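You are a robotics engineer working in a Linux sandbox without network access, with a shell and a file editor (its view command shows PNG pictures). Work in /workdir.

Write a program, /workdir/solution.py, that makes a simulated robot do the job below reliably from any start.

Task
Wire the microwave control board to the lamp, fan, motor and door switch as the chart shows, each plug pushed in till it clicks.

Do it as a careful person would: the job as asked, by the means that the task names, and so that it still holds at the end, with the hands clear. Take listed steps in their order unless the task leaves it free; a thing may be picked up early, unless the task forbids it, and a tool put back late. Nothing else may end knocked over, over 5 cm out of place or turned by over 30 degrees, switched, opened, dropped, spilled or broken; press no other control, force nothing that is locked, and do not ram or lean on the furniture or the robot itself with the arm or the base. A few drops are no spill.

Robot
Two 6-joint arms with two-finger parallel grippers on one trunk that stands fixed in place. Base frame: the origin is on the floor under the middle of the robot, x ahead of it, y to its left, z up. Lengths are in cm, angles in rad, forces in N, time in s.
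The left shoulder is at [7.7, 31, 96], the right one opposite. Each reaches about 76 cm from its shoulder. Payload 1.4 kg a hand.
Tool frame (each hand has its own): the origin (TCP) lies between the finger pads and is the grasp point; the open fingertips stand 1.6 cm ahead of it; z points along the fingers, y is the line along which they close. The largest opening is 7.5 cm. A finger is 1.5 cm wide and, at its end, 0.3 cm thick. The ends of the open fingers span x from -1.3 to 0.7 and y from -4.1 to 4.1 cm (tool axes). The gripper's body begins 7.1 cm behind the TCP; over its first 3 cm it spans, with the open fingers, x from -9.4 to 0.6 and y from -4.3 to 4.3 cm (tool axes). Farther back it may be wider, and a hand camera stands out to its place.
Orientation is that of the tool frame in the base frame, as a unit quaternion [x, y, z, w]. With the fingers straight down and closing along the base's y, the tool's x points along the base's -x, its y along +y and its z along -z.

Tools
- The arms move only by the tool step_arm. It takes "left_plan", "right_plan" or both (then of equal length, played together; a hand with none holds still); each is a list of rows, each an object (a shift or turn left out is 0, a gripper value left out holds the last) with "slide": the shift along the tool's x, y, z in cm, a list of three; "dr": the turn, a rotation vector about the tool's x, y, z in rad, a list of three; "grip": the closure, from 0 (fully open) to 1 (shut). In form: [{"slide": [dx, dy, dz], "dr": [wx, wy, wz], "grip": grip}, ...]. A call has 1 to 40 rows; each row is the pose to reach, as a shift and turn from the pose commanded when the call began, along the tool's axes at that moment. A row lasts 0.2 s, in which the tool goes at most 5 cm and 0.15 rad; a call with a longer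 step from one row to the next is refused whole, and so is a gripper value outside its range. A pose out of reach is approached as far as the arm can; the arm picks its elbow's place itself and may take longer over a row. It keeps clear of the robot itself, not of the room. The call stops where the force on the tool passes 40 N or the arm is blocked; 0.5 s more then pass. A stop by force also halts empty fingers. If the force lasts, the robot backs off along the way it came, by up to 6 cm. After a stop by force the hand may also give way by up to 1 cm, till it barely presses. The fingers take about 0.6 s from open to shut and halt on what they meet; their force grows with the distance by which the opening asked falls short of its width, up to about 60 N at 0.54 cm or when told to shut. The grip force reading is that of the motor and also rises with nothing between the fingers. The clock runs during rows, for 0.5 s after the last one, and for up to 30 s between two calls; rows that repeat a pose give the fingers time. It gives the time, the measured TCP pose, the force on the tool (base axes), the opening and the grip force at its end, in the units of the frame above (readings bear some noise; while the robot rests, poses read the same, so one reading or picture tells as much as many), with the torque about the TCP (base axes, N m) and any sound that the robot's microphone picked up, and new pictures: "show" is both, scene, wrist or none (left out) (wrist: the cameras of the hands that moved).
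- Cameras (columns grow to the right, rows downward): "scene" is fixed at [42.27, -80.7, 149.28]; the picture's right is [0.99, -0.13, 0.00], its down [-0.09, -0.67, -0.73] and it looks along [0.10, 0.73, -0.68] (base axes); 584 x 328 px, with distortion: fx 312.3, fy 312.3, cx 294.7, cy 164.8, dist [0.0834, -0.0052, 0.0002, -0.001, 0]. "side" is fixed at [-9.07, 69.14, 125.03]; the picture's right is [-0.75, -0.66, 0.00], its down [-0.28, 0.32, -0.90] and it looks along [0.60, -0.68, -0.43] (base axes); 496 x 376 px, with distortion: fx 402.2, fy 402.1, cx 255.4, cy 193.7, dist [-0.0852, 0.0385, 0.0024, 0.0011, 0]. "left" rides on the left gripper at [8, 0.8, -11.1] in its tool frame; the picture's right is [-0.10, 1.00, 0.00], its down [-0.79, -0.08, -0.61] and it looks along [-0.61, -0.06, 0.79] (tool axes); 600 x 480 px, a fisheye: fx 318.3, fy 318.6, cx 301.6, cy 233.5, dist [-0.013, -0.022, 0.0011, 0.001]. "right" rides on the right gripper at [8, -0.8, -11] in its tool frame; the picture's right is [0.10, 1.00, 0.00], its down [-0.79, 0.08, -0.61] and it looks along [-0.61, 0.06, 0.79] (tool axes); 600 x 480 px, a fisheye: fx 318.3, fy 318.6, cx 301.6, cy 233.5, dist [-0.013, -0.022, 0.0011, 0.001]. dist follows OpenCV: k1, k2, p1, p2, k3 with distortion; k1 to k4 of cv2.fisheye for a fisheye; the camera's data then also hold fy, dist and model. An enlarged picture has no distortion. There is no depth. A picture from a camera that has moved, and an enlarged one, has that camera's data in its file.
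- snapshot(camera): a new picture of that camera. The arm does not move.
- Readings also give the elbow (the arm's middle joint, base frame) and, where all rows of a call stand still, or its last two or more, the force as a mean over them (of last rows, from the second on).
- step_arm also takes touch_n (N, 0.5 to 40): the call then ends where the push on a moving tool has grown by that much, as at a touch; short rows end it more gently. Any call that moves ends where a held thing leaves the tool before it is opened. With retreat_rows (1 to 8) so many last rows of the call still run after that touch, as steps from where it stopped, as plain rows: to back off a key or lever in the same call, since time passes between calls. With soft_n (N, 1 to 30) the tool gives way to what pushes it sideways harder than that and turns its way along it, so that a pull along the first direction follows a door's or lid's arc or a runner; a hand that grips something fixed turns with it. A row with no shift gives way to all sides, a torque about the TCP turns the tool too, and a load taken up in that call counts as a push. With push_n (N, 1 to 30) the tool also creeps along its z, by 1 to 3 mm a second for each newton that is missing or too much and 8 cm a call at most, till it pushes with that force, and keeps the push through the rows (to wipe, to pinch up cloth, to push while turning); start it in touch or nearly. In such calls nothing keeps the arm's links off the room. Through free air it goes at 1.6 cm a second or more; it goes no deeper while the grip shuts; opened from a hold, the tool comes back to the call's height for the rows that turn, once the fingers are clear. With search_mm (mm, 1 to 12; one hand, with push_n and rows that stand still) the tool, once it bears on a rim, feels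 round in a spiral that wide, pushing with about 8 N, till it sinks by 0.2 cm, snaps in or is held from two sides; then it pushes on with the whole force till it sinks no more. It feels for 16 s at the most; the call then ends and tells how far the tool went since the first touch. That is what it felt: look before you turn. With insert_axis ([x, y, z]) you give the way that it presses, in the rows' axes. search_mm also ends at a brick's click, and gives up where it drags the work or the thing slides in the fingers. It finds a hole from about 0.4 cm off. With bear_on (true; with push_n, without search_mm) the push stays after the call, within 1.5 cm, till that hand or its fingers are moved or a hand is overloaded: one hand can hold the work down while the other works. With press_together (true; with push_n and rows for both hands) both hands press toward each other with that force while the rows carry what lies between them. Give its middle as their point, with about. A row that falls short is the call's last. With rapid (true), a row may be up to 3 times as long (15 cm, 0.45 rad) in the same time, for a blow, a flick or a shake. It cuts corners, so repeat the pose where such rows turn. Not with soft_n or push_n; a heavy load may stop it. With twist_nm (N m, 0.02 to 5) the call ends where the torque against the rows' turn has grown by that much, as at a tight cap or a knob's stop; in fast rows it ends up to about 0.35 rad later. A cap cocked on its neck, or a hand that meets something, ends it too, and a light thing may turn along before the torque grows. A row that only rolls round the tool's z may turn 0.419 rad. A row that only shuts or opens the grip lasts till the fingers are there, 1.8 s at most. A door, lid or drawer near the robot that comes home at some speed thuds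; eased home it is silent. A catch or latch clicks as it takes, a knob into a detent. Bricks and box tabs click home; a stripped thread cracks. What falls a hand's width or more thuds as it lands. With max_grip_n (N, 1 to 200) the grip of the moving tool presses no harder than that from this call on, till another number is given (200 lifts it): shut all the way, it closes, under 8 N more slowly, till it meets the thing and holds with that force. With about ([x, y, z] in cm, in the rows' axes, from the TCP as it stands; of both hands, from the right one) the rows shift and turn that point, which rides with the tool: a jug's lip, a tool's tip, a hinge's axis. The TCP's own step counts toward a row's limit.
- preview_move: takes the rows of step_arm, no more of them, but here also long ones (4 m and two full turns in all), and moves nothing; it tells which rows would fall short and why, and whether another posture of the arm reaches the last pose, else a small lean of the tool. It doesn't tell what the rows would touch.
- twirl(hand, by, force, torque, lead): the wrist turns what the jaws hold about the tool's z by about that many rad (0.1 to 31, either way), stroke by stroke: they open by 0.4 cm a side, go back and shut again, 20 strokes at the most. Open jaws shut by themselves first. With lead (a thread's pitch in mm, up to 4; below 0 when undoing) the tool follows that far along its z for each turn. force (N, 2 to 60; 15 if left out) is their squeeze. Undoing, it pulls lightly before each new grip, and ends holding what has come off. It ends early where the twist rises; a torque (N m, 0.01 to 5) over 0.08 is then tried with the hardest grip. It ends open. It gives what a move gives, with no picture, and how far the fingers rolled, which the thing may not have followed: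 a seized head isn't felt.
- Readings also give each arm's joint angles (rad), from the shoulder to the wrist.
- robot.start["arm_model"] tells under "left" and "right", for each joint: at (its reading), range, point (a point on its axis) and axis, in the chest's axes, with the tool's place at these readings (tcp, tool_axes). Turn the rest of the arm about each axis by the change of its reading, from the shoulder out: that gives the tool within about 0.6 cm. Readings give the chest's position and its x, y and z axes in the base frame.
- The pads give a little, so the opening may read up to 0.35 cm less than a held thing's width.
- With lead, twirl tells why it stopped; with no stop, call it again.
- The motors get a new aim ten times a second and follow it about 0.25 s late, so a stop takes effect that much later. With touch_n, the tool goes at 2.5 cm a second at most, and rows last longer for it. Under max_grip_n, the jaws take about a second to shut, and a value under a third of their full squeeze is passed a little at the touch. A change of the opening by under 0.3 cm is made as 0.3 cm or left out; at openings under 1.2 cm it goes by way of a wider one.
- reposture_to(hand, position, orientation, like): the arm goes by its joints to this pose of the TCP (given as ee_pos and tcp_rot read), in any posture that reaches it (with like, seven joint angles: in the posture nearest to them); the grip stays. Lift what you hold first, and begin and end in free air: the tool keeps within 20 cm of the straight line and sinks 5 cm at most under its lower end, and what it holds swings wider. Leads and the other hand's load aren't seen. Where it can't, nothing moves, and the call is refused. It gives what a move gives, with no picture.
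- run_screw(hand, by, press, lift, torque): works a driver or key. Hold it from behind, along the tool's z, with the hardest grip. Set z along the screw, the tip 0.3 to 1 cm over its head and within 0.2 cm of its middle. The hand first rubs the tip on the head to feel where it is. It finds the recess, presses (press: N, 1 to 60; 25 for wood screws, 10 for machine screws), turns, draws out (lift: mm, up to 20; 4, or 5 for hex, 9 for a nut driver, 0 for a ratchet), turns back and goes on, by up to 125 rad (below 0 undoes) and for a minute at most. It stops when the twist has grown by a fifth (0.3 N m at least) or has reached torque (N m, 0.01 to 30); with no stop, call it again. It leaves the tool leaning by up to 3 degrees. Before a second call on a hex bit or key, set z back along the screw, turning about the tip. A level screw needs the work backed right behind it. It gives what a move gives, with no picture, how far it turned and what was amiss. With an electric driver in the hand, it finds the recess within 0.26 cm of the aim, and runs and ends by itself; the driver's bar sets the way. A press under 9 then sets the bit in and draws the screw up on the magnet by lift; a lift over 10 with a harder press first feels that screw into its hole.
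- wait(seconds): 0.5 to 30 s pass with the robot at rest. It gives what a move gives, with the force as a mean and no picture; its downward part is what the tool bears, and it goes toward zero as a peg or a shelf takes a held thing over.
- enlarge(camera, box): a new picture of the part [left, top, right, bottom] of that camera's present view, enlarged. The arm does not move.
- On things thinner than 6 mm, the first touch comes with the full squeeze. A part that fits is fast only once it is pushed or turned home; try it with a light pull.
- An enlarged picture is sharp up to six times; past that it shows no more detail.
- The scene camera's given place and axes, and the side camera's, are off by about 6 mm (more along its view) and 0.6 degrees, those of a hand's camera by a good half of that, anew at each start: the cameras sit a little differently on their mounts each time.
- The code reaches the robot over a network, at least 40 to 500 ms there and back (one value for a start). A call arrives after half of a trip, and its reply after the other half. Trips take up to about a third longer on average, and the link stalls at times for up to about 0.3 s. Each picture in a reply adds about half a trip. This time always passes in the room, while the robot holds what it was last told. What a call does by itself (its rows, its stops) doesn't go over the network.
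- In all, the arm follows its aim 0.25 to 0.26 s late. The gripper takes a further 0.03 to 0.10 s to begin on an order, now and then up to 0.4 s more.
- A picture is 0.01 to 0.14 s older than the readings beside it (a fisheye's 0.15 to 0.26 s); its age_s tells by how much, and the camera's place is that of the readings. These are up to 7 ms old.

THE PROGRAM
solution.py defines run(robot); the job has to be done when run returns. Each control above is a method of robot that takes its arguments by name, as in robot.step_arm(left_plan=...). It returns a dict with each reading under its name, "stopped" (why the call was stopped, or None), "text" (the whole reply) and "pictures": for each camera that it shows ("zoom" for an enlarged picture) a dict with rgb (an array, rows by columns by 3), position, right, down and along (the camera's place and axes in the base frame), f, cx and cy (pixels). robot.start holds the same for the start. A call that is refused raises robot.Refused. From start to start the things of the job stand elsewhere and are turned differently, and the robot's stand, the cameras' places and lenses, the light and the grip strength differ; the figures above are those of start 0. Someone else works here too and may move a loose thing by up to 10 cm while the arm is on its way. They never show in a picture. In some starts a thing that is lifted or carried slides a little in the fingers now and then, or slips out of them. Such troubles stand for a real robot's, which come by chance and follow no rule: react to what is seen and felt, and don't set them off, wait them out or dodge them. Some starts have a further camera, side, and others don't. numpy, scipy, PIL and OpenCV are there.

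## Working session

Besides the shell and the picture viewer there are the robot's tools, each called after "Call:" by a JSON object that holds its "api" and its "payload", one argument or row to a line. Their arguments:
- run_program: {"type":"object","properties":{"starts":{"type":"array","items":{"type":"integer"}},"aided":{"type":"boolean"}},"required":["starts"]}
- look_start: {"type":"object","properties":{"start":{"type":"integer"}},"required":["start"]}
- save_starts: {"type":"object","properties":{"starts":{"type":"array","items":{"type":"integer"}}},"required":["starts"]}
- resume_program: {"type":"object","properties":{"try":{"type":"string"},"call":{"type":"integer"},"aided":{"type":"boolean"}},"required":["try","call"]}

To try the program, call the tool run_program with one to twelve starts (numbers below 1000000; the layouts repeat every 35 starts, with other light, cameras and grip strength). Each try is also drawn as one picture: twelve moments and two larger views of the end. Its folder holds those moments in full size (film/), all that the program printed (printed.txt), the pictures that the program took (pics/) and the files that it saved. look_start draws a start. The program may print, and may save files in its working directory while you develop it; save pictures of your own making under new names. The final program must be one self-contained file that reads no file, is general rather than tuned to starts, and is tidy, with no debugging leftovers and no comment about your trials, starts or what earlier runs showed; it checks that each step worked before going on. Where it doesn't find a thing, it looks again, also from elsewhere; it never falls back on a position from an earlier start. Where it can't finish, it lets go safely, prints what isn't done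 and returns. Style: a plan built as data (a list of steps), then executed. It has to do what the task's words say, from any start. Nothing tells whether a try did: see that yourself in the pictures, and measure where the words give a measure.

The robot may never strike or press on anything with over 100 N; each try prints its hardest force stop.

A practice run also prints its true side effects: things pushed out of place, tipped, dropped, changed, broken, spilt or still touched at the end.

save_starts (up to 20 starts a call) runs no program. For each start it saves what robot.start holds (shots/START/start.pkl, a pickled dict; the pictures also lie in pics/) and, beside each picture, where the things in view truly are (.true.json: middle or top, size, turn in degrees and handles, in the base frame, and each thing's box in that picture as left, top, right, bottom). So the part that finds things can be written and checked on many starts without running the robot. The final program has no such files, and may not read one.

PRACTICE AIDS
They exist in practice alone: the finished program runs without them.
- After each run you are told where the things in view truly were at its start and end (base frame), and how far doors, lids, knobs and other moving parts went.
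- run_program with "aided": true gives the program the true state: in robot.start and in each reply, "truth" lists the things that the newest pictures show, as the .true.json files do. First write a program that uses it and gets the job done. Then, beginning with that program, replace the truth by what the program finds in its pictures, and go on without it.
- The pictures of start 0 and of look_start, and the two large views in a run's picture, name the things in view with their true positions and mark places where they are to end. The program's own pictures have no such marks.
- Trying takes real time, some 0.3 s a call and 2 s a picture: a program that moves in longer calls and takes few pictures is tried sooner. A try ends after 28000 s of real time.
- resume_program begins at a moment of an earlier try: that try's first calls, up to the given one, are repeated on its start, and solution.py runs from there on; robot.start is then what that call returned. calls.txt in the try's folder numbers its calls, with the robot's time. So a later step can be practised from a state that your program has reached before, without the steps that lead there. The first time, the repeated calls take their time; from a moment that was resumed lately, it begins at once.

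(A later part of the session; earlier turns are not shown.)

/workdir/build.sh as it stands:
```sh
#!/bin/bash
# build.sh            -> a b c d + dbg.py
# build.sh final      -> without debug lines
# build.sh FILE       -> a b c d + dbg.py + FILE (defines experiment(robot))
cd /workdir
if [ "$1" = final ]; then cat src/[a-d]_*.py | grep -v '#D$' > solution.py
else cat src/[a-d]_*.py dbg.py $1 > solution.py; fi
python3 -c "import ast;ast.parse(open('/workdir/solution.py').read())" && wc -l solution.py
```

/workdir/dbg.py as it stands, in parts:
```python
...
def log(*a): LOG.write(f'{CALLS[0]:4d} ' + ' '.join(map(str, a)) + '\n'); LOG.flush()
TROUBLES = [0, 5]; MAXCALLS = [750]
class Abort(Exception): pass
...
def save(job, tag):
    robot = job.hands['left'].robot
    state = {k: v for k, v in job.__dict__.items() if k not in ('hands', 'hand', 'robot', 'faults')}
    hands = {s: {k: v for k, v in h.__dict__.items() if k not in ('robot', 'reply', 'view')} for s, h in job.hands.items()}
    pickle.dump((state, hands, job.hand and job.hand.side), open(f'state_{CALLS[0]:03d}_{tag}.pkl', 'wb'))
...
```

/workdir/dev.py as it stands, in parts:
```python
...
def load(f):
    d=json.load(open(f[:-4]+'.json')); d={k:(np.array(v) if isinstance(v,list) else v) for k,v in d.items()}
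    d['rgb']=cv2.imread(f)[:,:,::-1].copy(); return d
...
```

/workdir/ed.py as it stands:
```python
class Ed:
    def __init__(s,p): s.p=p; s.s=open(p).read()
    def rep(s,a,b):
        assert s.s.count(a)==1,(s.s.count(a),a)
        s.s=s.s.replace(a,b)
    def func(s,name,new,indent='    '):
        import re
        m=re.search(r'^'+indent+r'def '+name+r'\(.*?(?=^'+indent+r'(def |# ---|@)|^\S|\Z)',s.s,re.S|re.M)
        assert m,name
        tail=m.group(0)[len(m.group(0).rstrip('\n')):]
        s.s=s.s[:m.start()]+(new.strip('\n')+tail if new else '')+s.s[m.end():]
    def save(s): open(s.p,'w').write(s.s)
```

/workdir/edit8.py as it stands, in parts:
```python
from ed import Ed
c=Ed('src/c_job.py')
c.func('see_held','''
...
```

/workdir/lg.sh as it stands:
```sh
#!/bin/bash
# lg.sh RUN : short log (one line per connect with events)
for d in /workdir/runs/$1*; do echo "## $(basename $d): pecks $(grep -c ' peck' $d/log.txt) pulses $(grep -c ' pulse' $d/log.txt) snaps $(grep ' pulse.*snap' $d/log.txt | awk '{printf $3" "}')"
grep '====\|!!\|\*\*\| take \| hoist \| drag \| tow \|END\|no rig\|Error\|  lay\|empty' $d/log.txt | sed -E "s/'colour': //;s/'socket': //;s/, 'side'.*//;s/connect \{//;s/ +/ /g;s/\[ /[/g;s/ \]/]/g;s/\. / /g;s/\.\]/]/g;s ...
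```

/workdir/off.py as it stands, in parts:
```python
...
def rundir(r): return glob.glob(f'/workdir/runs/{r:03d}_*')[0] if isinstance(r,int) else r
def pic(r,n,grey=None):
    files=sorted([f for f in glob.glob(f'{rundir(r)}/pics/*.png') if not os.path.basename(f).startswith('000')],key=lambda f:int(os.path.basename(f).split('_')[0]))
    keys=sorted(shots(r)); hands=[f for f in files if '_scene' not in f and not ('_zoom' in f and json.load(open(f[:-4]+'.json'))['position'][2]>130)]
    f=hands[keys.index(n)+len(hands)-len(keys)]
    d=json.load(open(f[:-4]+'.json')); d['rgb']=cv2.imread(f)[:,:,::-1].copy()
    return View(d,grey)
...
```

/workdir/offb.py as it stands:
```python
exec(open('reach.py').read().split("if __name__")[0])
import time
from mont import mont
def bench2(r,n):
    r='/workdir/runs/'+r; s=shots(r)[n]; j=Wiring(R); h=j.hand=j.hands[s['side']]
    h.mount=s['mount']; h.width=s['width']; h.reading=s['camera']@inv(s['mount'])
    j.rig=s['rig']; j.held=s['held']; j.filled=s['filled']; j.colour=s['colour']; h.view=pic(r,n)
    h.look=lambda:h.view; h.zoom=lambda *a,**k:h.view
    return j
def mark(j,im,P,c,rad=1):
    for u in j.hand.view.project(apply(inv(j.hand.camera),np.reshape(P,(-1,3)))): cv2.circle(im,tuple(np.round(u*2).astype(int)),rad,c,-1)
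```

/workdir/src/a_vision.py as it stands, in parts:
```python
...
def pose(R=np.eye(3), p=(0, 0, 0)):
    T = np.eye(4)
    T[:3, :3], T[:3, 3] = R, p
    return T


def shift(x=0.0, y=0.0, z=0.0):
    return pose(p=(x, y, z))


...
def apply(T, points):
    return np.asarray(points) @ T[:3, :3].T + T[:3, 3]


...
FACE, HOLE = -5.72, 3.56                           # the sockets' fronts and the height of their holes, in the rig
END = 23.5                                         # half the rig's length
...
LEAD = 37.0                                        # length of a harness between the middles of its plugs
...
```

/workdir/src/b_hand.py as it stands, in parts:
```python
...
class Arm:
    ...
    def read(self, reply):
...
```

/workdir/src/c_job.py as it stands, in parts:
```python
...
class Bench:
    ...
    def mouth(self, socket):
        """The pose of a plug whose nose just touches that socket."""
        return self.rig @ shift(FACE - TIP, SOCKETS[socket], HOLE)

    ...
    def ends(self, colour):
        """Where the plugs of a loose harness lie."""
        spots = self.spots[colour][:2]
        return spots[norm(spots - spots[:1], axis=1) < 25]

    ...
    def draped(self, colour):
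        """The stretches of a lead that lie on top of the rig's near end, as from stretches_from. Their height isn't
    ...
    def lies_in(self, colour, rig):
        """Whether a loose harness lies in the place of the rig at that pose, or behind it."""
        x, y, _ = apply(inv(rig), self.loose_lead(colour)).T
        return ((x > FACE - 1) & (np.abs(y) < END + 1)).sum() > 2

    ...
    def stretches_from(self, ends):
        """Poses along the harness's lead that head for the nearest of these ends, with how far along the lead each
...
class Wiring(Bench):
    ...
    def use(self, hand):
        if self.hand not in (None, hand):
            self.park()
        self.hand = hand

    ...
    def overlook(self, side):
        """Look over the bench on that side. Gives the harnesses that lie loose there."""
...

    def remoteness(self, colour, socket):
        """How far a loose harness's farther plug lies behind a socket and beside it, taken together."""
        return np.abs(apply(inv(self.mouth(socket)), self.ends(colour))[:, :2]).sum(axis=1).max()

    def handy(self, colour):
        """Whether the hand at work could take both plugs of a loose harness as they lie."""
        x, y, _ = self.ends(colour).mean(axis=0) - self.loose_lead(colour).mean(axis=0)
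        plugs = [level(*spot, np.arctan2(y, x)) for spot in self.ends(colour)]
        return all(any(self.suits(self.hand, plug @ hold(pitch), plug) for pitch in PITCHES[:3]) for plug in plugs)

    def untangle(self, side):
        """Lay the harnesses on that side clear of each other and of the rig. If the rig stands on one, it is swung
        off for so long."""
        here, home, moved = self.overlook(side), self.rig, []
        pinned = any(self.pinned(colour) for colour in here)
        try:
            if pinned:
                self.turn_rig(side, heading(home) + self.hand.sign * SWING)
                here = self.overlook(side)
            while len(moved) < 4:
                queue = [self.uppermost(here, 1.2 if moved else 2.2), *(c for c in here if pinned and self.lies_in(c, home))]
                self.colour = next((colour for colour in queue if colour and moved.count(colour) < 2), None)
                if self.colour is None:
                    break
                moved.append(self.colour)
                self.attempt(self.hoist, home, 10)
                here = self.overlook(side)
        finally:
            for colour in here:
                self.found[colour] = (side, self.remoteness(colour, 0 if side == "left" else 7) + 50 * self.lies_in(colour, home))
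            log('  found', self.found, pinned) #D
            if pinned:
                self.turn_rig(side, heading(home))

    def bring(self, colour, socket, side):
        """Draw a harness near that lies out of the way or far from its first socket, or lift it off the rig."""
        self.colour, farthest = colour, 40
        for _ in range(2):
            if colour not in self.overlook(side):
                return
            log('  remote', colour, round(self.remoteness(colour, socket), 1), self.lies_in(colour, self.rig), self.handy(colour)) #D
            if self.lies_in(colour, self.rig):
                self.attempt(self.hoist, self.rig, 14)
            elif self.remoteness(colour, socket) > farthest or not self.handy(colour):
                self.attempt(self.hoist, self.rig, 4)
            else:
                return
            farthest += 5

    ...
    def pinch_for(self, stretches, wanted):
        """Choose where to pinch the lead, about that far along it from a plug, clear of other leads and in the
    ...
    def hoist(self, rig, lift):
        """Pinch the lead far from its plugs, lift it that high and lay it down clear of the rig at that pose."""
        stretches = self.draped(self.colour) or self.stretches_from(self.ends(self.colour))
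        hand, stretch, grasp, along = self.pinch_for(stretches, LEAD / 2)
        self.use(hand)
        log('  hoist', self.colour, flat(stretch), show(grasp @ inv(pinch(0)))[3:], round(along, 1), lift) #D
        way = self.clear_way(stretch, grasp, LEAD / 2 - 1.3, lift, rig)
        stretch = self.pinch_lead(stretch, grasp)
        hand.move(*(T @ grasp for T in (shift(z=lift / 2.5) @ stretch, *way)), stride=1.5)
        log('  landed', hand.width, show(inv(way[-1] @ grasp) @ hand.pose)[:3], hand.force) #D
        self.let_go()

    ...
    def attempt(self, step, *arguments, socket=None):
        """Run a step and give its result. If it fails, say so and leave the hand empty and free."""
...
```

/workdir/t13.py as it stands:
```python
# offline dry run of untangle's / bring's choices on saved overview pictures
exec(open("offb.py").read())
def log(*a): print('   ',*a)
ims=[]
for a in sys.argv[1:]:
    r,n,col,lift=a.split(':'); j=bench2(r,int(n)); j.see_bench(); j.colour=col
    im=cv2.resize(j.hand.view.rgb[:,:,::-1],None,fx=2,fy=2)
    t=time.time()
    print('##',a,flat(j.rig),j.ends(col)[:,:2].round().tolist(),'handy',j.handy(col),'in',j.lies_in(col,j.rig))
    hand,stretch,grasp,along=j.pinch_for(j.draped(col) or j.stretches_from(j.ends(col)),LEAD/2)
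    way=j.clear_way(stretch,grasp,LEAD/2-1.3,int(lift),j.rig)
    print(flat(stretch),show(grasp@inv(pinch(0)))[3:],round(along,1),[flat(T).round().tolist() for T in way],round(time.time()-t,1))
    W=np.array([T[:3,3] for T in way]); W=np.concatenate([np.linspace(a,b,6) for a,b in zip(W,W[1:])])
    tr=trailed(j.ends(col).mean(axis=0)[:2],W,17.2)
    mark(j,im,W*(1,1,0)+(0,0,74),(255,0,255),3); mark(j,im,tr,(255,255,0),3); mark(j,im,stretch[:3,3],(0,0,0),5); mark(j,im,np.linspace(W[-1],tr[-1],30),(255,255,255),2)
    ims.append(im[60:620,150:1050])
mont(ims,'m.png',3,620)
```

View /workdir/m.png

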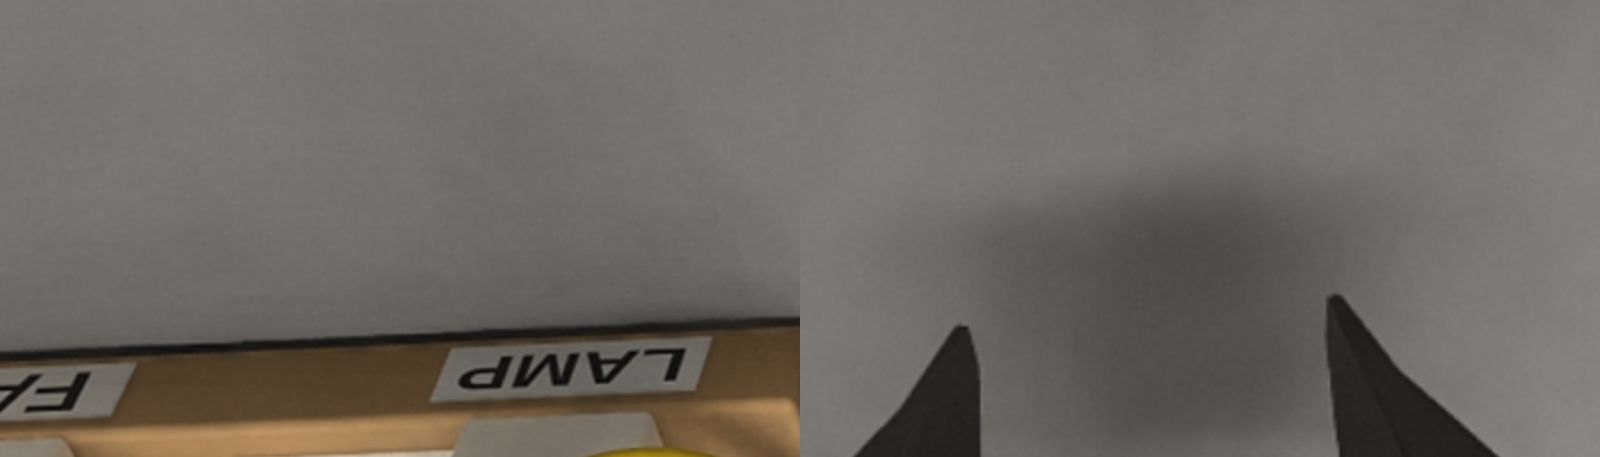

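```bash
cd /workdir; python3 - <<'E'
s=open('off.py').read()
s=s.replace("json.load(open(f[:-4]+'.json'))['position'][2]>130)","norm(np.subtract(json.load(open(f[:-4]+'.json'))['position'],json.load(open(rundir(r)+'/pics/000_scene.json'))['position']))<1)")
open('off.py','w').write(s)
E
python3 t13.py 034_start23:15:yellow:14 034_start23:15:blue:4 034_start23:7:red:4 034_start16:7:green:10 034_start16:15:blue:4 034_start24:15:blue:10 034_start24:7:green:10 034_start30:9:red:10 034_start13:9:red:10 2>&1 | tail -40 | sed -E 's/\.0\b//g'
```

```text
## 034_start23:15:yellow:14 [54.08 -3.75 -3.2 ] [[65, 20]] handy True in True
[  48.77   19.76 -107.8 ] [ 1.3 -8.5 17.2] 18.5 [[55, 20, -108], [55, 25, -107], [53, 24, -106], [40, 20, -106]] 0.5
## 034_start23:15:blue:4 [54.08 -3.75 -3.2 ] [[68, 31], [66, 35]] handy True in False
[ 50.58  26.64 -47.8 ] [-0.  -8.6 -0. ] 18.6 [[51, 27, -48], [51, 27, -52], [38, 29, -63], [34, 30, -67]] 0.4
## 034_start23:7:red:4 [53.6  -3.11  0.  ] [[68, -42]] handy False in False
[ 50.29 -43.95  96.5 ] [-0.  -8.6 -0. ] 19.3 [[51, -44, 96], [51, -44, 97], [51, -44, 97], [50, -44, 97]] 0.4
## 034_start16:7:green:10 [53.56 -8.68 13.1 ] [[58, -44], [57, -39]] handy True in False
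[ 43.7  -48.33 -34.8 ] [-0.  -8.6 -0. ] 15.8 [[45, -48, -35], [45, -48, -45], [44, -44, -76], [42, -34, -87]] 0.2
## 034_start16:15:blue:4 [52.6  -9.24 12.2 ] [[63, 35], [62, 31]] handy True in False
[45.69 36.46 57.1 ] [-0.  -8.6 -0. ] 18.4 [[46, 36, 57], [46, 36, 55], [46, 36, 48], [46, 40, 46]] 0.4
## 034_start24:15:blue:10 [51.03  2.14 -0.2 ] [[58, 44], [56, 48]] handy True in False
[42.24 38.98 70.1 ] [-0.  -8.6 -0. ] 16.5 [[44, 40, 70], [44, 40, 63], [42, 42, 43], [34, 48, 37]] 0.4
## 034_start24:7:green:10 [50.87  2.41 -0.2 ] [[55, -32], [54, -27]] handy True in False
[ 38.06 -31.92 -32.5 ] [-0.  -8.6 -0. ] 17.4 [[40, -32, -32], [40, -32, -37], [40, -32, -49], [38, -26, -53]] 0.2
## 034_start30:9:red:10 [ 54.84   2.32 -11.  ] [[68, -25], [66, -30]] handy True in True
[ 52.15 -34.07 -89.6 ] [-0.  -8.6 -0. ] 18.7 [[54, -33, -90], [54, -33, -86], [43, -45, -76], [36, -52, -72]] 0.3
## 034_start13:9:red:10 [54.1   6.79 -7.8 ] [[66, -33], [69, -29]] handy False in False
[  54.13  -21.16 -104.8 ] [ 1.3 -8.5 17.2] 18.2 [[57, -23, -105], [57, -23, -94], [42, -32, -60], [34, -38, -49]] 0.3
```

View /workdir/m.png

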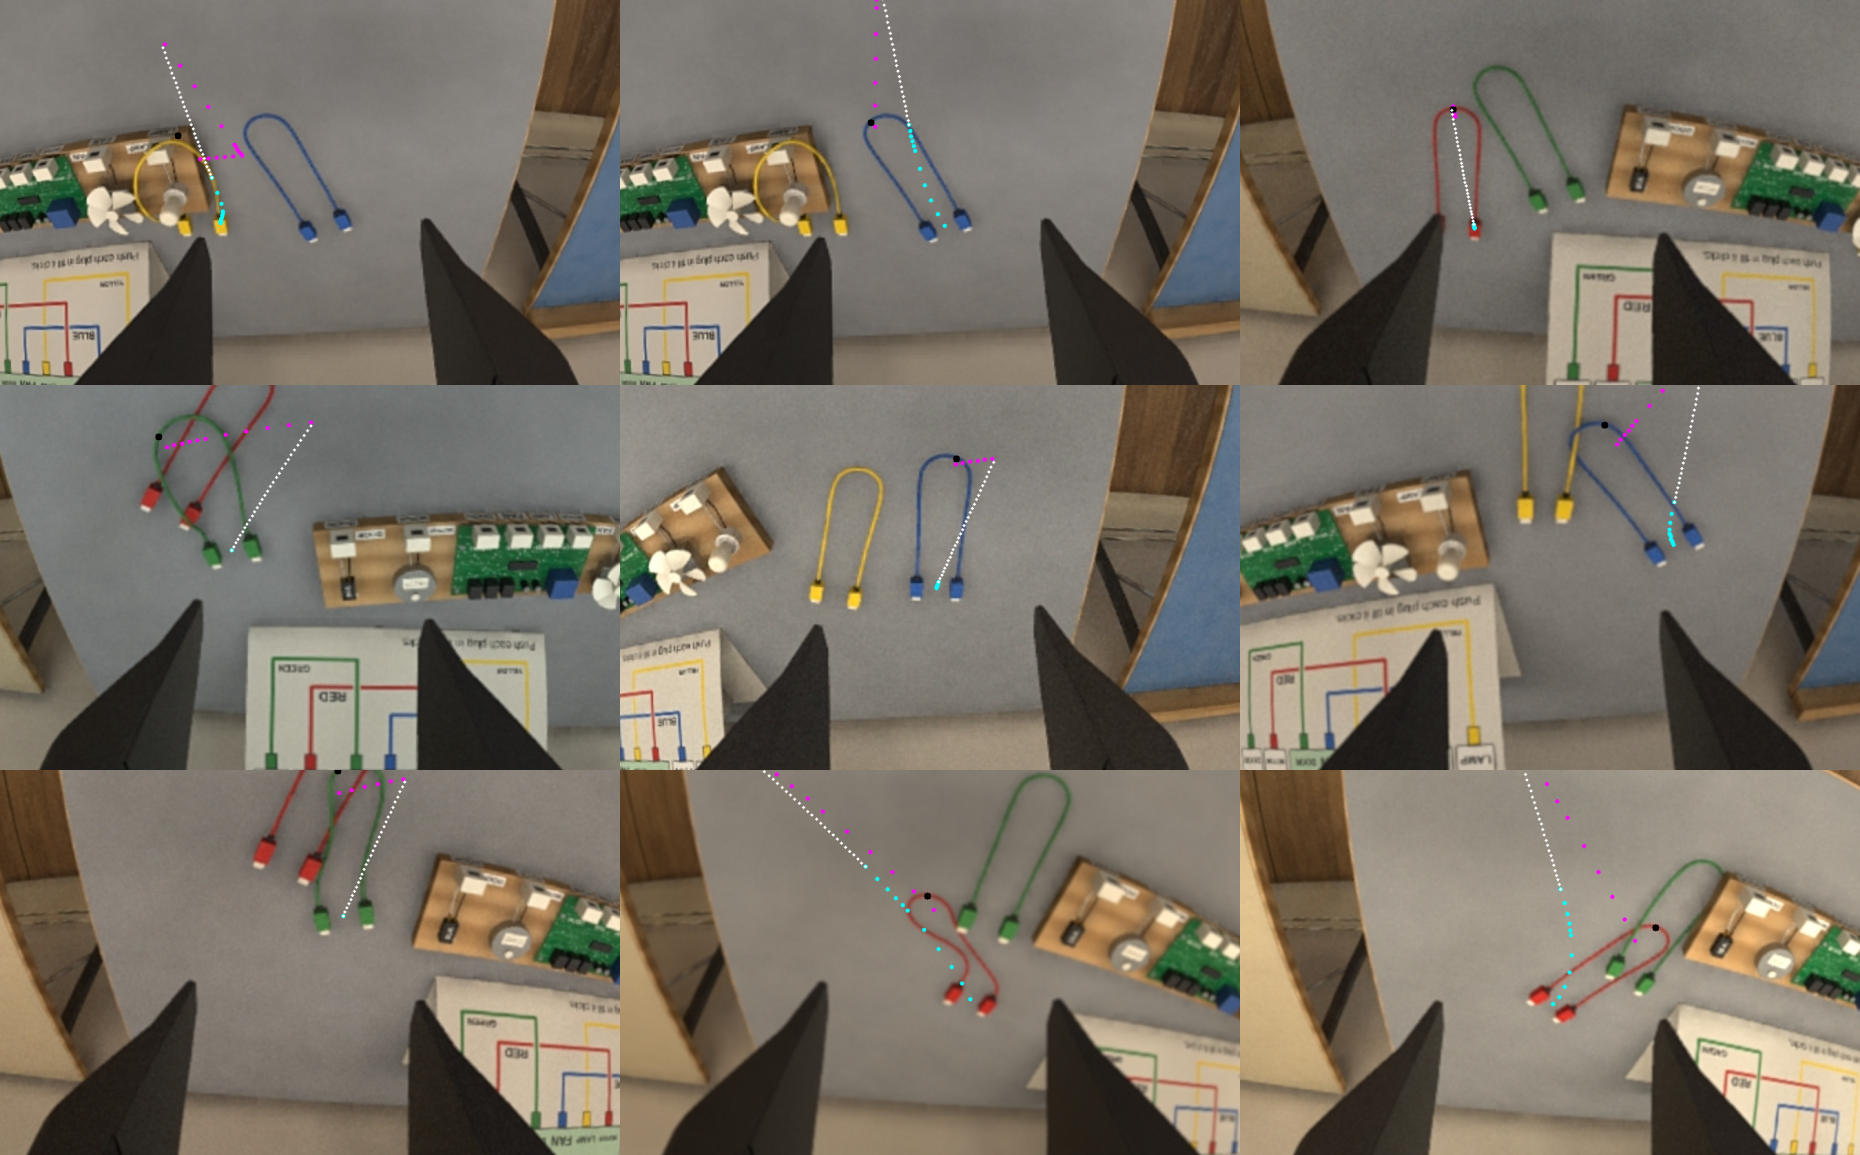

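```bash
cd /workdir; cat > edit9.py <<'E'
from ed import Ed
c=Ed('src/c_job.py')
c.func('remoteness','''
    def remoteness(self, colour, spot):
        """How far a loose harness's farther plug lies behind a pose and beside it, taken together."""
        return np.abs(apply(inv(spot), self.ends(colour))[:, :2]).sum(axis=1).max()
''')
c.rep('self.remoteness(colour, 0 if side == "left" else 7) + 50','self.remoteness(colour, home @ shift(FACE, self.hand.sign * END)) + 50')
c.func('bring','''
    def bring(self, colour, socket, side):
        """Draw a harness near that lies out of the way or far from its first socket."""
        self.colour = colour
        for farthest in (40, 45):
            if colour not in self.overlook(side):
                return
            far = self.remoteness(colour, self.mouth(socket)) > farthest
            log('  remote', colour, round(self.remoteness(colour, self.mouth(socket)), 1), self.lies_in(colour, self.rig), self.handy(colour)) #D
            if not far and not self.lies_in(colour, self.rig) and self.handy(colour):
                return
            self.attempt(self.hoist, self.rig, 4)
''')
c.rep('''        stretches = self.draped(self.colour) or self.stretches_from(self.ends(self.colour))
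        hand, stretch, grasp, along = self.pinch_for(stretches, LEAD / 2)
        self.use(hand)
''','''        draped = self.draped(self.colour)
        hand, stretch, grasp, along = self.pinch_for(draped or self.stretches_from(self.ends(self.colour)), LEAD / 2)
        lift = 14 if draped else lift
        self.use(hand)
''')
c.rep('''lift it that high and lay it down clear of the rig at that pose."""''','''lift it that high, or off the rig, and lay it down clear of the rig at
        that pose."""''')
c.save()
E
python3 edit9.py; sed -i 's/TROUBLES = \[0, 5\]; MAXCALLS = \[750\]/TROUBLES = [0, 6]; MAXCALLS = [900]/' dbg.py; sed -i 's/| tow \\|/| swing \\| clear \\|/; s/\\| tow \\|/\\| swing \\|/' lg.sh; grep -o "grep '====[^ ]* take .*empty'" lg.sh; rm -f STOP; ./build.sh
```

```text
grep '====\|!!\|\*\*\| take \| hoist \| drag \| swing \| clear \|END\|no rig\|Error\|  lay\|empty'
1726 solution.py
```

Call:
{"api": "run_program", "payload": {
  "starts": [112,118,119,128,130,138,139,137,108,129,132,127],
  "aided": true
}}

```text
start 112: the program ran to its end; ended at 786 s after 496 calls; force stops 1, the hardest at 40 N; side effects: none; picture: runs/035_start112/film.png
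truly, at the start (base frame, cm): yellow harness lead middle [58.2, 18.9, 74.2]; yellow harness plug middle [67.4, 24.5, 74.6], turned -72.0 degrees; yellow harness plug middle [68.9, 19.9, 74.6], turned -72.0 degrees; blue harness lead middle [58.8, 40.8, 74.2]; blue harness plug middle [67.6, 47.0, 74.6], turned -68.0 degrees; blue harness plug middle [69.4, 42.5, 74.6], turned -68.0 degrees; red harness lead middle [60.5, -40.1, 74.2]; red harness plug middle [71.0, -37.9, 74.6], turned -91.0 degrees; red harness plug middle [70.9, -42.7, 74.6], turned -91.0 degrees; green harness lead middle [45.7, -32.3, 74.2]; green harness plug middle [55.1, -27.0, 74.6], turned -73.0 degrees; green harness plug middle [56.5, -31.6, 74.6], turned -73.0 degrees
truly, at the end (base frame, cm): yellow harness lead middle [35.8, 12.7, 76.4]; yellow harness plug middle [44.6, 4.7, 77.6], turned -85.0 degrees; yellow harness plug middle [42.7, 23.0, 77.6], turned -80.0 degrees; blue harness lead middle [35.0, 8.5, 76.5]; blue harness plug middle [45.0, 0.9, 77.6], turned -84.0 degrees; blue harness plug middle [43.5, 15.7, 77.6], turned -83.0 degrees; red harness lead middle [37.0, -1.9, 76.4]; red harness plug middle [46.1, -10.2, 77.6], turned -85.0 degrees; red harness plug middle [44.2, 8.3, 77.6], turned -79.0 degrees; green harness lead middle [37.7, -11.2, 75.8]; green harness plug middle [46.9, -17.6, 77.6], turned -85.0 degrees; green harness plug middle [45.4, -2.9, 77.6], turned -83.0 degrees
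in 8 calls 496 troubles 0

start 118: the program ran to its end; ended at 1267 s after 901 calls; force stops 0; side effects: hn yellow lead is still touched; hn red lead is still touched; picture: runs/035_start118/film.png
truly, at the start (base frame, cm): yellow harness lead middle [65.2, 38.1, 74.2]; yellow harness plug middle [75.9, 37.3, 74.6], turned -107.0 degrees; yellow harness plug middle [74.5, 32.7, 74.6], turned -107.0 degrees; blue harness lead middle [53.0, 47.3, 74.2]; blue harness plug middle [62.6, 52.1, 74.6], turned -77.0 degrees; blue harness plug middle [63.7, 47.4, 74.6], turned -77.0 degrees; red harness lead middle [59.4, -23.7, 74.2]; red harness plug middle [69.1, -28.4, 74.6], turned -129.0 degrees; red harness plug middle [66.1, -32.1, 74.6], turned -129.0 degrees; green harness lead middle [50.8, -18.7, 74.3]; green harness plug middle [62.0, -19.3, 74.6], turned -106.0 degrees; green harness plug middle [59.8, -23.7, 74.7], turned -100.0 degrees
truly, at the end (base frame, cm): yellow harness lead middle [39.9, 19.9, 75.7]; yellow harness plug middle [45.4, 10.2, 77.6], turned -98.0 degrees; yellow harness plug middle [47.7, 28.6, 77.6], turned -96.0 degrees; blue harness lead middle [37.5, 14.8, 75.4]; blue harness plug middle [45.0, 6.5, 77.6], turned -98.0 degrees; blue harness plug middle [46.8, 21.2, 77.6], turned -96.0 degrees; red harness lead middle [35.1, 4.8, 75.9]; red harness plug middle [43.6, -4.6, 77.6], turned -97.0 degrees; red harness plug middle [42.4, 17.0, 75.1], turned -141.0 degrees; green harness lead middle [35.5, -2.9, 76.4]; green harness plug middle [42.7, -12.0, 77.6], turned -98.0 degrees; green harness plug middle [44.5, 2.6, 77.6], turned -96.0 degrees; test rig middle [51.7, 7.5, 77.6], turned -97.0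 degrees; wiring chart middle [76.8, 6.2, 87.3], turned -97.0 degrees
aborted
in 7 calls 901 troubles 2

start 119: the program ran to its end; ended at 1010 s after 616 calls; force stops 0; side effects: none; picture: runs/035_start119/film.png
truly, at the start (base frame, cm): yellow harness lead middle [59.5, 20.9, 74.2]; yellow harness plug middle [68.6, 26.7, 74.6], turned -70.0 degrees; yellow harness plug middle [70.2, 22.2, 74.6], turned -70.0 degrees; blue harness lead middle [35.7, 45.9, 74.2]; blue harness plug middle [45.4, 41.4, 74.6], turned -128.0 degrees; blue harness plug middle [42.5, 37.6, 74.6], turned -128.0 degrees; red harness lead middle [41.2, -31.6, 74.4]; red harness plug middle [51.5, -28.6, 74.6], turned -87.0 degrees; red harness plug middle [51.8, -33.4, 74.6], turned -86.0 degrees; green harness lead middle [47.2, -27.8, 74.2]; green harness plug middle [57.5, -24.5, 74.6], turned -85.0 degrees; green harness plug middle [57.8, -29.3, 74.6], turned -85.0 degrees; test rig middle [54.8, 2.1, 77.7], turned -83.0 degrees
truly, at the end (base frame, cm): yellow harness lead middle [45.1, 14.3, 76.6]; yellow harness plug middle [52.9, 4.5, 77.6], turned -93.0 degrees; yellow harness plug middle [54.0, 23.0, 77.6], turned -93.0 degrees; blue harness lead middle [44.6, 8.5, 76.1]; blue harness plug middle [52.7, 0.7, 77.6], turned -94.0 degrees; blue harness plug middle [53.6, 15.5, 77.6], turned -93.0 degrees; red harness lead middle [44.5, -0.7, 76.4]; red harness plug middle [52.0, -10.4, 77.6], turned -95.0 degrees; red harness plug middle [53.1, 8.3, 77.6], turned -93.0 degrees; green harness lead middle [43.5, -10.1, 75.8]; green harness plug middle [51.6, -17.9, 77.6], turned -95.0 degrees; green harness plug middle [52.4, -3.2, 77.6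], turned -92.0 degrees
in 8 calls 616 troubles 2

start 128: the program ran to its end; ended at 300 s after 178 calls; force stops 0; side effects: none; picture: runs/035_start128/film.png
truly, at the start (base frame, cm): yellow harness lead middle [55.4, 17.5, 76.9]; yellow harness plug middle [64.7, 20.4, 74.6], turned -95.0 degrees; yellow harness plug middle [64.3, 15.6, 74.6], turned -95.0 degrees; blue harness lead middle [56.5, 30.0, 74.2]; blue harness plug middle [65.5, 35.9, 74.6], turned -69.0 degrees; blue harness plug middle [67.1, 31.4, 74.6], turned -69.0 degrees; red harness lead middle [56.6, -44.3, 74.2]; red harness plug middle [67.3, -42.8, 74.6], turned -95.0 degrees; red harness plug middle [66.8, -47.6, 74.6], turned -95.0 degrees; green harness lead middle [51.3, -37.1, 74.2]; green harness plug middle [59.7, -30.3, 74.6], turned -64.0 degrees; green harness plug middle [61.8, -34.6, 74.6], turned -64.0 degrees
truly, at the end (base frame, cm): yellow harness lead middle [52.0, 49.7, 74.6]; yellow harness plug middle [45.8, 47.8, 74.6], turned -28.0 degrees; yellow harness plug middle [45.8, 38.0, 75.0], turned 0.0 degrees; blue harness lead middle [39.4, 3.0, 76.0]; blue harness plug middle [47.6, -5.0, 77.6], turned -92.0 degrees; blue harness plug middle [48.1, 9.9, 77.6], turned -92.0 degrees; red harness lead middle [56.6, -44.3, 74.2]; red harness plug middle [67.3, -42.8, 74.6], turned -95.0 degrees; red harness plug middle [66.8, -47.6, 74.6], turned -95.0 degrees; green harness lead middle [51.3, -37.1, 74.2]; green harness plug middle [59.7, -30.3, 74.6], turned -64.0 degrees; green harness plug middle [61.8, -34.6, 74.6], turned -64.0 degrees; test rig middle [54.2, -3.3, 77.6], turned -92.0 degrees
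aborted
in 2 calls 178 troubles 7

start 130: the program ran to its end; ended at 843 s after 581 calls; force stops 0; side effects: none; picture: runs/035_start130/film.png
truly, at the start (base frame, cm): yellow harness lead middle [40.5, 29.2, 74.2]; yellow harness plug middle [49.6, 34.9, 74.6], turned -70.0 degrees; yellow harness plug middle [51.2, 30.4, 74.6], turned -70.0 degrees; blue harness lead middle [58.6, 25.0, 74.2]; blue harness plug middle [66.8, 31.8, 74.6], turned -63.0 degrees; blue harness plug middle [69.0, 27.6, 74.6], turned -63.0 degrees; red harness lead middle [59.4, -32.3, 74.2]; red harness plug middle [69.2, -27.1, 74.6], turned -89.0 degrees; red harness plug middle [69.3, -31.9, 74.6], turned -89.0 degrees; green harness lead middle [43.6, -30.1, 74.2]; green harness plug middle [53.6, -26.2, 74.6], turned -81.0 degrees; green harness plug middle [54.3, -31.0, 74.6], turned -81.0 degrees; test rig middle [53.7, 3.0, 77.7], turned -82.0 degrees
truly, at the end (base frame, cm): yellow harness lead middle [34.5, 13.6, 76.4]; yellow harness plug middle [44.4, 6.6, 77.7], turned -78.0 degrees; yellow harness plug middle [40.1, 24.6, 77.7], turned -74.0 degrees; blue harness lead middle [40.0, 24.0, 75.4]; blue harness plug middle [41.8, 17.3, 77.8], turned -75.0 degrees; blue harness plug middle [54.4, 24.6, 74.7], turned -27.0 degrees; red harness lead middle [37.8, -0.3, 76.3]; red harness plug middle [47.8, -7.9, 77.6], turned -78.0 degrees; red harness plug middle [43.5, 10.2, 77.7], turned -76.0 degrees; green harness lead middle [39.6, -10.1, 75.9]; green harness plug middle [49.5, -15.2, 77.6], turned -77.0 degrees; green harness plug middle [46.1, -0.9, 77.7], turned -76.0 degrees; test rig middle [51.2, 6.2, 77.7], turned -77.0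 degrees; wiring chart middle [74.8, 3.0, 87.3], turned -88.0 degrees
aborted
in 7 calls 581 troubles 7

start 138: the program ran to its end; ended at 679 s after 528 calls; force stops 0; side effects: none; picture: runs/035_start138/film.png
truly, at the start (base frame, cm): yellow harness lead middle [40.6, 33.4, 74.2]; yellow harness plug middle [49.1, 40.0, 74.6], turned -65.0 degrees; yellow harness plug middle [51.1, 35.6, 74.6], turned -65.0 degrees; blue harness lead middle [56.1, 41.8, 74.2]; blue harness plug middle [65.1, 44.4, 74.6], turned -65.0 degrees; blue harness plug middle [67.1, 40.0, 74.6], turned -65.0 degrees; red harness lead middle [59.0, -17.6, 74.2]; red harness plug middle [69.7, -18.3, 74.6], turned -107.0 degrees; red harness plug middle [68.3, -22.9, 74.6], turned -107.0 degrees; green harness lead middle [41.6, -25.2, 74.2]; green harness plug middle [52.1, -23.0, 74.6], turned -91.0 degrees; green harness plug middle [52.0, -27.8, 74.6], turned -91.0 degrees; test rig middle [54.0, 6.8, 77.7], turned -80.0 degrees
truly, at the end (base frame, cm): yellow harness lead middle [37.7, 15.1, 76.1]; yellow harness plug middle [47.0, 7.4, 77.6], turned -81.0 degrees; yellow harness plug middle [43.7, 25.6, 77.6], turned -80.0 degrees; blue harness lead middle [38.2, 8.8, 76.4]; blue harness plug middle [47.6, 3.6, 77.6], turned -80.0 degrees; blue harness plug middle [45.0, 18.3, 77.6], turned -79.0 degrees; red harness lead middle [39.9, 0.2, 76.4]; red harness plug middle [49.6, -7.3, 77.6], turned -81.0 degrees; red harness plug middle [46.3, 11.0, 77.6], turned -78.0 degrees; green harness lead middle [41.3, -8.9, 75.9]; green harness plug middle [50.9, -14.7, 77.6], turned -80.0 degrees; green harness plug middle [48.3, -0.2, 77.6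], turned -79.0 degrees
in 8 calls 528 troubles 0

start 139: the program ran to its end; ended at 887 s after 590 calls; force stops 0; side effects: none; picture: runs/035_start139/film.png
truly, at the start (base frame, cm): yellow harness lead middle [58.6, 26.0, 74.2]; yellow harness plug middle [68.7, 29.6, 74.6], turned -83.0 degrees; yellow harness plug middle [69.3, 24.9, 74.6], turned -83.0 degrees; blue harness lead middle [35.1, 47.3, 74.2]; blue harness plug middle [45.8, 48.4, 74.6], turned -97.0 degrees; blue harness plug middle [45.2, 43.7, 74.6], turned -97.0 degrees; red harness lead middle [43.9, -38.5, 74.2]; red harness plug middle [53.6, -33.9, 74.6], turned -78.0 degrees; red harness plug middle [54.6, -38.5, 74.6], turned -78.0 degrees; green harness lead middle [53.5, -29.1, 74.2]; green harness plug middle [62.6, -24.1, 74.6], turned -66.0 degrees; green harness plug middle [64.5, -28.5, 74.6], turned -66.0 degrees; test rig middle [53.4, 2.9, 77.7], turned -82.0 degrees
truly, at the end (base frame, cm): yellow harness lead middle [38.9, 12.0, 76.5]; yellow harness plug middle [43.6, 22.1, 77.6], turned -80.0 degrees; yellow harness plug middle [46.5, 3.8, 77.6], turned -82.0 degrees; blue harness lead middle [36.2, 5.8, 76.0]; blue harness plug middle [47.0, 0.0, 77.6], turned 99.0 degrees; blue harness plug middle [44.7, 14.6, 77.6], turned 104.0 degrees; red harness lead middle [39.4, -3.1, 76.2]; red harness plug middle [48.7, -11.0, 77.6], turned -82.0 degrees; red harness plug middle [45.9, 7.5, 77.6], turned -80.0 degrees; green harness lead middle [40.5, -12.9, 75.9]; green harness plug middle [49.8, -18.4, 77.6], turned -82.0 degrees; green harness plug middle [47.6, -3.8, 77.6], turned -80.0 degrees
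in 8 calls 590 troubles 1

start 137: the program ran to its end; ended at 653 s after 464 calls; force stops 0; side effects: none; picture: runs/035_start137/film.png
truly, at the start (base frame, cm): yellow harness lead middle [37.9, 17.7, 74.2]; yellow harness plug middle [45.0, 25.8, 74.7], turned -54.0 degrees; yellow harness plug middle [47.8, 21.9, 74.6], turned -54.0 degrees; blue harness lead middle [50.1, 26.5, 74.3]; blue harness plug middle [58.4, 26.5, 74.6], turned -70.0 degrees; blue harness plug middle [60.0, 21.9, 74.6], turned -70.0 degrees; red harness lead middle [43.2, -49.6, 74.2]; red harness plug middle [52.3, -43.9, 74.6], turned -71.0 degrees; red harness plug middle [53.9, -48.4, 74.6], turned -71.0 degrees; green harness lead middle [49.9, -34.1, 74.2]; green harness plug middle [60.3, -37.1, 74.6], turned -119.0 degrees; green harness plug middle [57.9, -41.3, 74.6], turned -119.0 degrees
truly, at the end (base frame, cm): yellow harness lead middle [40.3, 6.0, 76.2]; yellow harness plug middle [46.3, -4.7, 77.6], turned -102.0 degrees; yellow harness plug middle [49.9, 13.5, 77.6], turned -100.0 degrees; blue harness lead middle [39.0, -0.3, 75.8]; blue harness plug middle [45.6, -8.4, 77.6], turned -101.0 degrees; blue harness plug middle [48.5, 6.1, 77.6], turned -100.0 degrees; red harness lead middle [37.5, -8.5, 76.6]; red harness plug middle [43.5, -19.4, 77.6], turned -102.0 degrees; red harness plug middle [47.1, -1.0, 77.6], turned -101.0 degrees; green harness lead middle [35.1, -18.0, 75.8]; green harness plug middle [42.0, -26.7, 77.6], turned -102.0 degrees; green harness plug middle [44.9, -12.2, 77.6], turned -101.0 degrees
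in 8 calls 464 troubles 0

start 108: the program ran to its end; ended at 1210 s after 901 calls; force stops 0; side effects: none; picture: runs/035_start108/film.png
truly, at the start (base frame, cm): yellow harness lead middle [49.2, 40.0, 74.2]; yellow harness plug middle [59.7, 37.3, 74.6], turned -117.0 degrees; yellow harness plug middle [57.5, 33.1, 74.6], turned -117.0 degrees; blue harness lead middle [55.0, 35.5, 74.4]; blue harness plug middle [65.2, 36.9, 74.6], turned -93.0 degrees; blue harness plug middle [65.0, 32.1, 74.6], turned -93.0 degrees; red harness lead middle [33.5, -26.2, 74.2]; red harness plug middle [43.9, -23.6, 74.6], turned -89.0 degrees; red harness plug middle [44.0, -28.4, 74.6], turned -89.0 degrees; green harness lead middle [44.5, -27.3, 74.3]; green harness plug middle [55.5, -28.7, 74.6], turned -122.0 degrees; green harness plug middle [52.9, -32.8, 74.6], turned -122.0 degrees; test rig middle [51.6, 3.7, 77.6], turned -89.0 degrees; wiring chart middle [72.3, -0.7, 87.3], turned -89.0 degrees
truly, at the end (base frame, cm): yellow harness lead middle [36.0, 15.3, 76.0]; yellow harness plug middle [45.1, 5.6, 77.6], turned -90.0 degrees; yellow harness plug middle [44.8, 24.0, 77.6], turned 95.0 degrees; blue harness lead middle [37.5, 7.6, 76.6]; blue harness plug middle [45.1, 1.8, 77.6], turned -91.0 degrees; blue harness plug middle [45.0, 16.6, 77.6], turned -88.0 degrees; red harness lead middle [40.0, -4.6, 76.4]; red harness plug middle [38.1, -19.5, 75.1], turned -114.0 degrees; red harness plug middle [44.9, 9.2, 77.6], turned -82.0 degrees; green harness lead middle [34.0, -15.1, 76.6]; green harness plug middle [39.0, -7.2, 74.7], turned -73.0 degrees; green harness plug middle [45.3, -16.9, 77.6], turned -89.0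 degrees; test rig middle [51.7, 3.7, 77.6], turned -89.0 degrees
aborted
in 7 calls 901 troubles 3

start 129: the program ran to its end; ended at 965 s after 723 calls; force stops 0; side effects: none; picture: runs/035_start129/film.png
truly, at the start (base frame, cm): yellow harness lead middle [39.9, 34.2, 74.3]; yellow harness plug middle [50.5, 34.5, 74.7], turned -103.0 degrees; yellow harness plug middle [50.1, 30.7, 74.6], turned -97.0 degrees; blue harness lead middle [47.5, 40.9, 74.4]; blue harness plug middle [55.1, 48.7, 74.6], turned -57.0 degrees; blue harness plug middle [57.4, 44.5, 74.6], turned -58.0 degrees; red harness lead middle [37.7, -32.3, 74.2]; red harness plug middle [48.3, -33.4, 74.6], turned -109.0 degrees; red harness plug middle [46.8, -38.0, 74.6], turned -109.0 degrees; green harness lead middle [43.7, -30.0, 74.4]; green harness plug middle [53.3, -26.7, 74.6], turned -73.0 degrees; green harness plug middle [54.7, -31.3, 74.6], turned -73.0 degrees; test rig middle [50.3, 2.4, 77.6], turned -90.0 degrees
truly, at the end (base frame, cm): yellow harness lead middle [40.8, 18.4, 77.4]; yellow harness plug middle [43.7, 4.4, 77.6], turned -96.0 degrees; yellow harness plug middle [43.8, 23.0, 77.6], turned -93.0 degrees; blue harness lead middle [37.4, 8.0, 76.3]; blue harness plug middle [43.6, 15.3, 77.7], turned -83.0 degrees; blue harness plug middle [43.8, 0.5, 77.6], turned 90.0 degrees; red harness lead middle [38.3, -1.2, 76.5]; red harness plug middle [43.8, 8.1, 77.6], turned 90.0 degrees; red harness plug middle [43.8, -10.6, 77.6], turned -90.0 degrees; green harness lead middle [35.2, -11.1, 76.2]; green harness plug middle [43.7, -18.1, 77.6], turned -91.0 degrees; green harness plug middle [43.8, -3.3, 77.6],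 turned -88.0 degrees
in 8 calls 723 troubles 3

start 132: the program ran to its end; ended at 622 s after 477 calls; force stops 0; side effects: none; picture: runs/035_start132/film.png
truly, at the start (base frame, cm): yellow harness lead middle [47.8, 19.4, 74.2]; yellow harness plug middle [56.6, 25.5, 74.6], turned -68.0 degrees; yellow harness plug middle [58.4, 21.1, 74.6], turned -68.0 degrees; blue harness lead middle [55.1, 30.1, 74.2]; blue harness plug middle [63.3, 37.0, 74.6], turned -63.0 degrees; blue harness plug middle [65.5, 32.8, 74.6], turned -63.0 degrees; red harness lead middle [52.6, -43.2, 74.5]; red harness plug middle [63.4, -45.0, 74.6], turned -118.0 degrees; red harness plug middle [61.1, -49.2, 74.6], turned -118.0 degrees; green harness lead middle [47.3, -41.6, 74.2]; green harness plug middle [56.4, -35.8, 74.6], turned -70.0 degrees; green harness plug middle [58.0, -40.3, 74.6], turned -70.0 degrees
truly, at the end (base frame, cm): yellow harness lead middle [37.5, 1.3, 76.3]; yellow harness plug middle [46.9, -6.7, 77.6], turned -82.0 degrees; yellow harness plug middle [43.9, 11.6, 77.6], turned -80.0 degrees; blue harness lead middle [37.8, -4.3, 76.0]; blue harness plug middle [47.5, -10.5, 77.6], turned -81.0 degrees; blue harness plug middle [45.1, 4.2, 77.6], turned -79.0 degrees; red harness lead middle [39.5, -13.6, 76.6]; red harness plug middle [49.2, -21.4, 77.6], turned -86.0 degrees; red harness plug middle [46.3, -3.0, 77.6], turned -80.0 degrees; green harness lead middle [41.0, -23.0, 75.8]; green harness plug middle [50.5, -28.9, 77.6], turned -82.0 degrees; green harness plug middle [48.1, -14.3, 77.6], turned -80.0 degrees
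in 8 calls 477 troubles 0

start 127: the program ran to its end; ended at 613 s after 485 calls; force stops 0; side effects: none; picture: runs/035_start127/film.png
truly, at the start (base frame, cm): yellow harness lead middle [54.1, 23.8, 74.2]; yellow harness plug middle [62.9, 29.9, 74.6], turned -68.0 degrees; yellow harness plug middle [64.7, 25.4, 74.6], turned -68.0 degrees; blue harness lead middle [44.1, 38.7, 74.2]; blue harness plug middle [54.8, 38.0, 74.6], turned -107.0 degrees; blue harness plug middle [53.5, 33.4, 74.6], turned -107.0 degrees; red harness lead middle [65.2, -39.2, 74.3]; red harness plug middle [74.3, -32.8, 74.6], turned -90.0 degrees; red harness plug middle [74.3, -37.6, 74.6], turned -90.0 degrees; green harness lead middle [56.1, -32.2, 74.2]; green harness plug middle [67.2, -32.1, 74.6], turned -115.0 degrees; green harness plug middle [65.2, -36.4, 74.7], turned -115.0 degrees
truly, at the end (base frame, cm): yellow harness lead middle [43.1, 8.2, 76.6]; yellow harness plug middle [46.5, 14.7, 77.6], turned -90.0 degrees; yellow harness plug middle [46.1, -3.9, 77.6], turned 88.0 degrees; blue harness lead middle [37.6, -0.3, 75.8]; blue harness plug middle [46.1, -7.7, 77.6], turned -92.0 degrees; blue harness plug middle [46.3, 7.0, 77.6], turned -85.0 degrees; red harness lead middle [38.5, -9.3, 76.1]; red harness plug middle [45.9, -18.8, 77.6], turned -92.0 degrees; red harness plug middle [46.2, -0.2, 77.6], turned -90.0 degrees; green harness lead middle [37.5, -18.5, 76.0]; green harness plug middle [45.8, -26.3, 77.6], turned -91.0 degrees; green harness plug middle [46.0, -11.5, 77.6], turned -91.0 degrees
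in 8 calls 485 troubles 0
```

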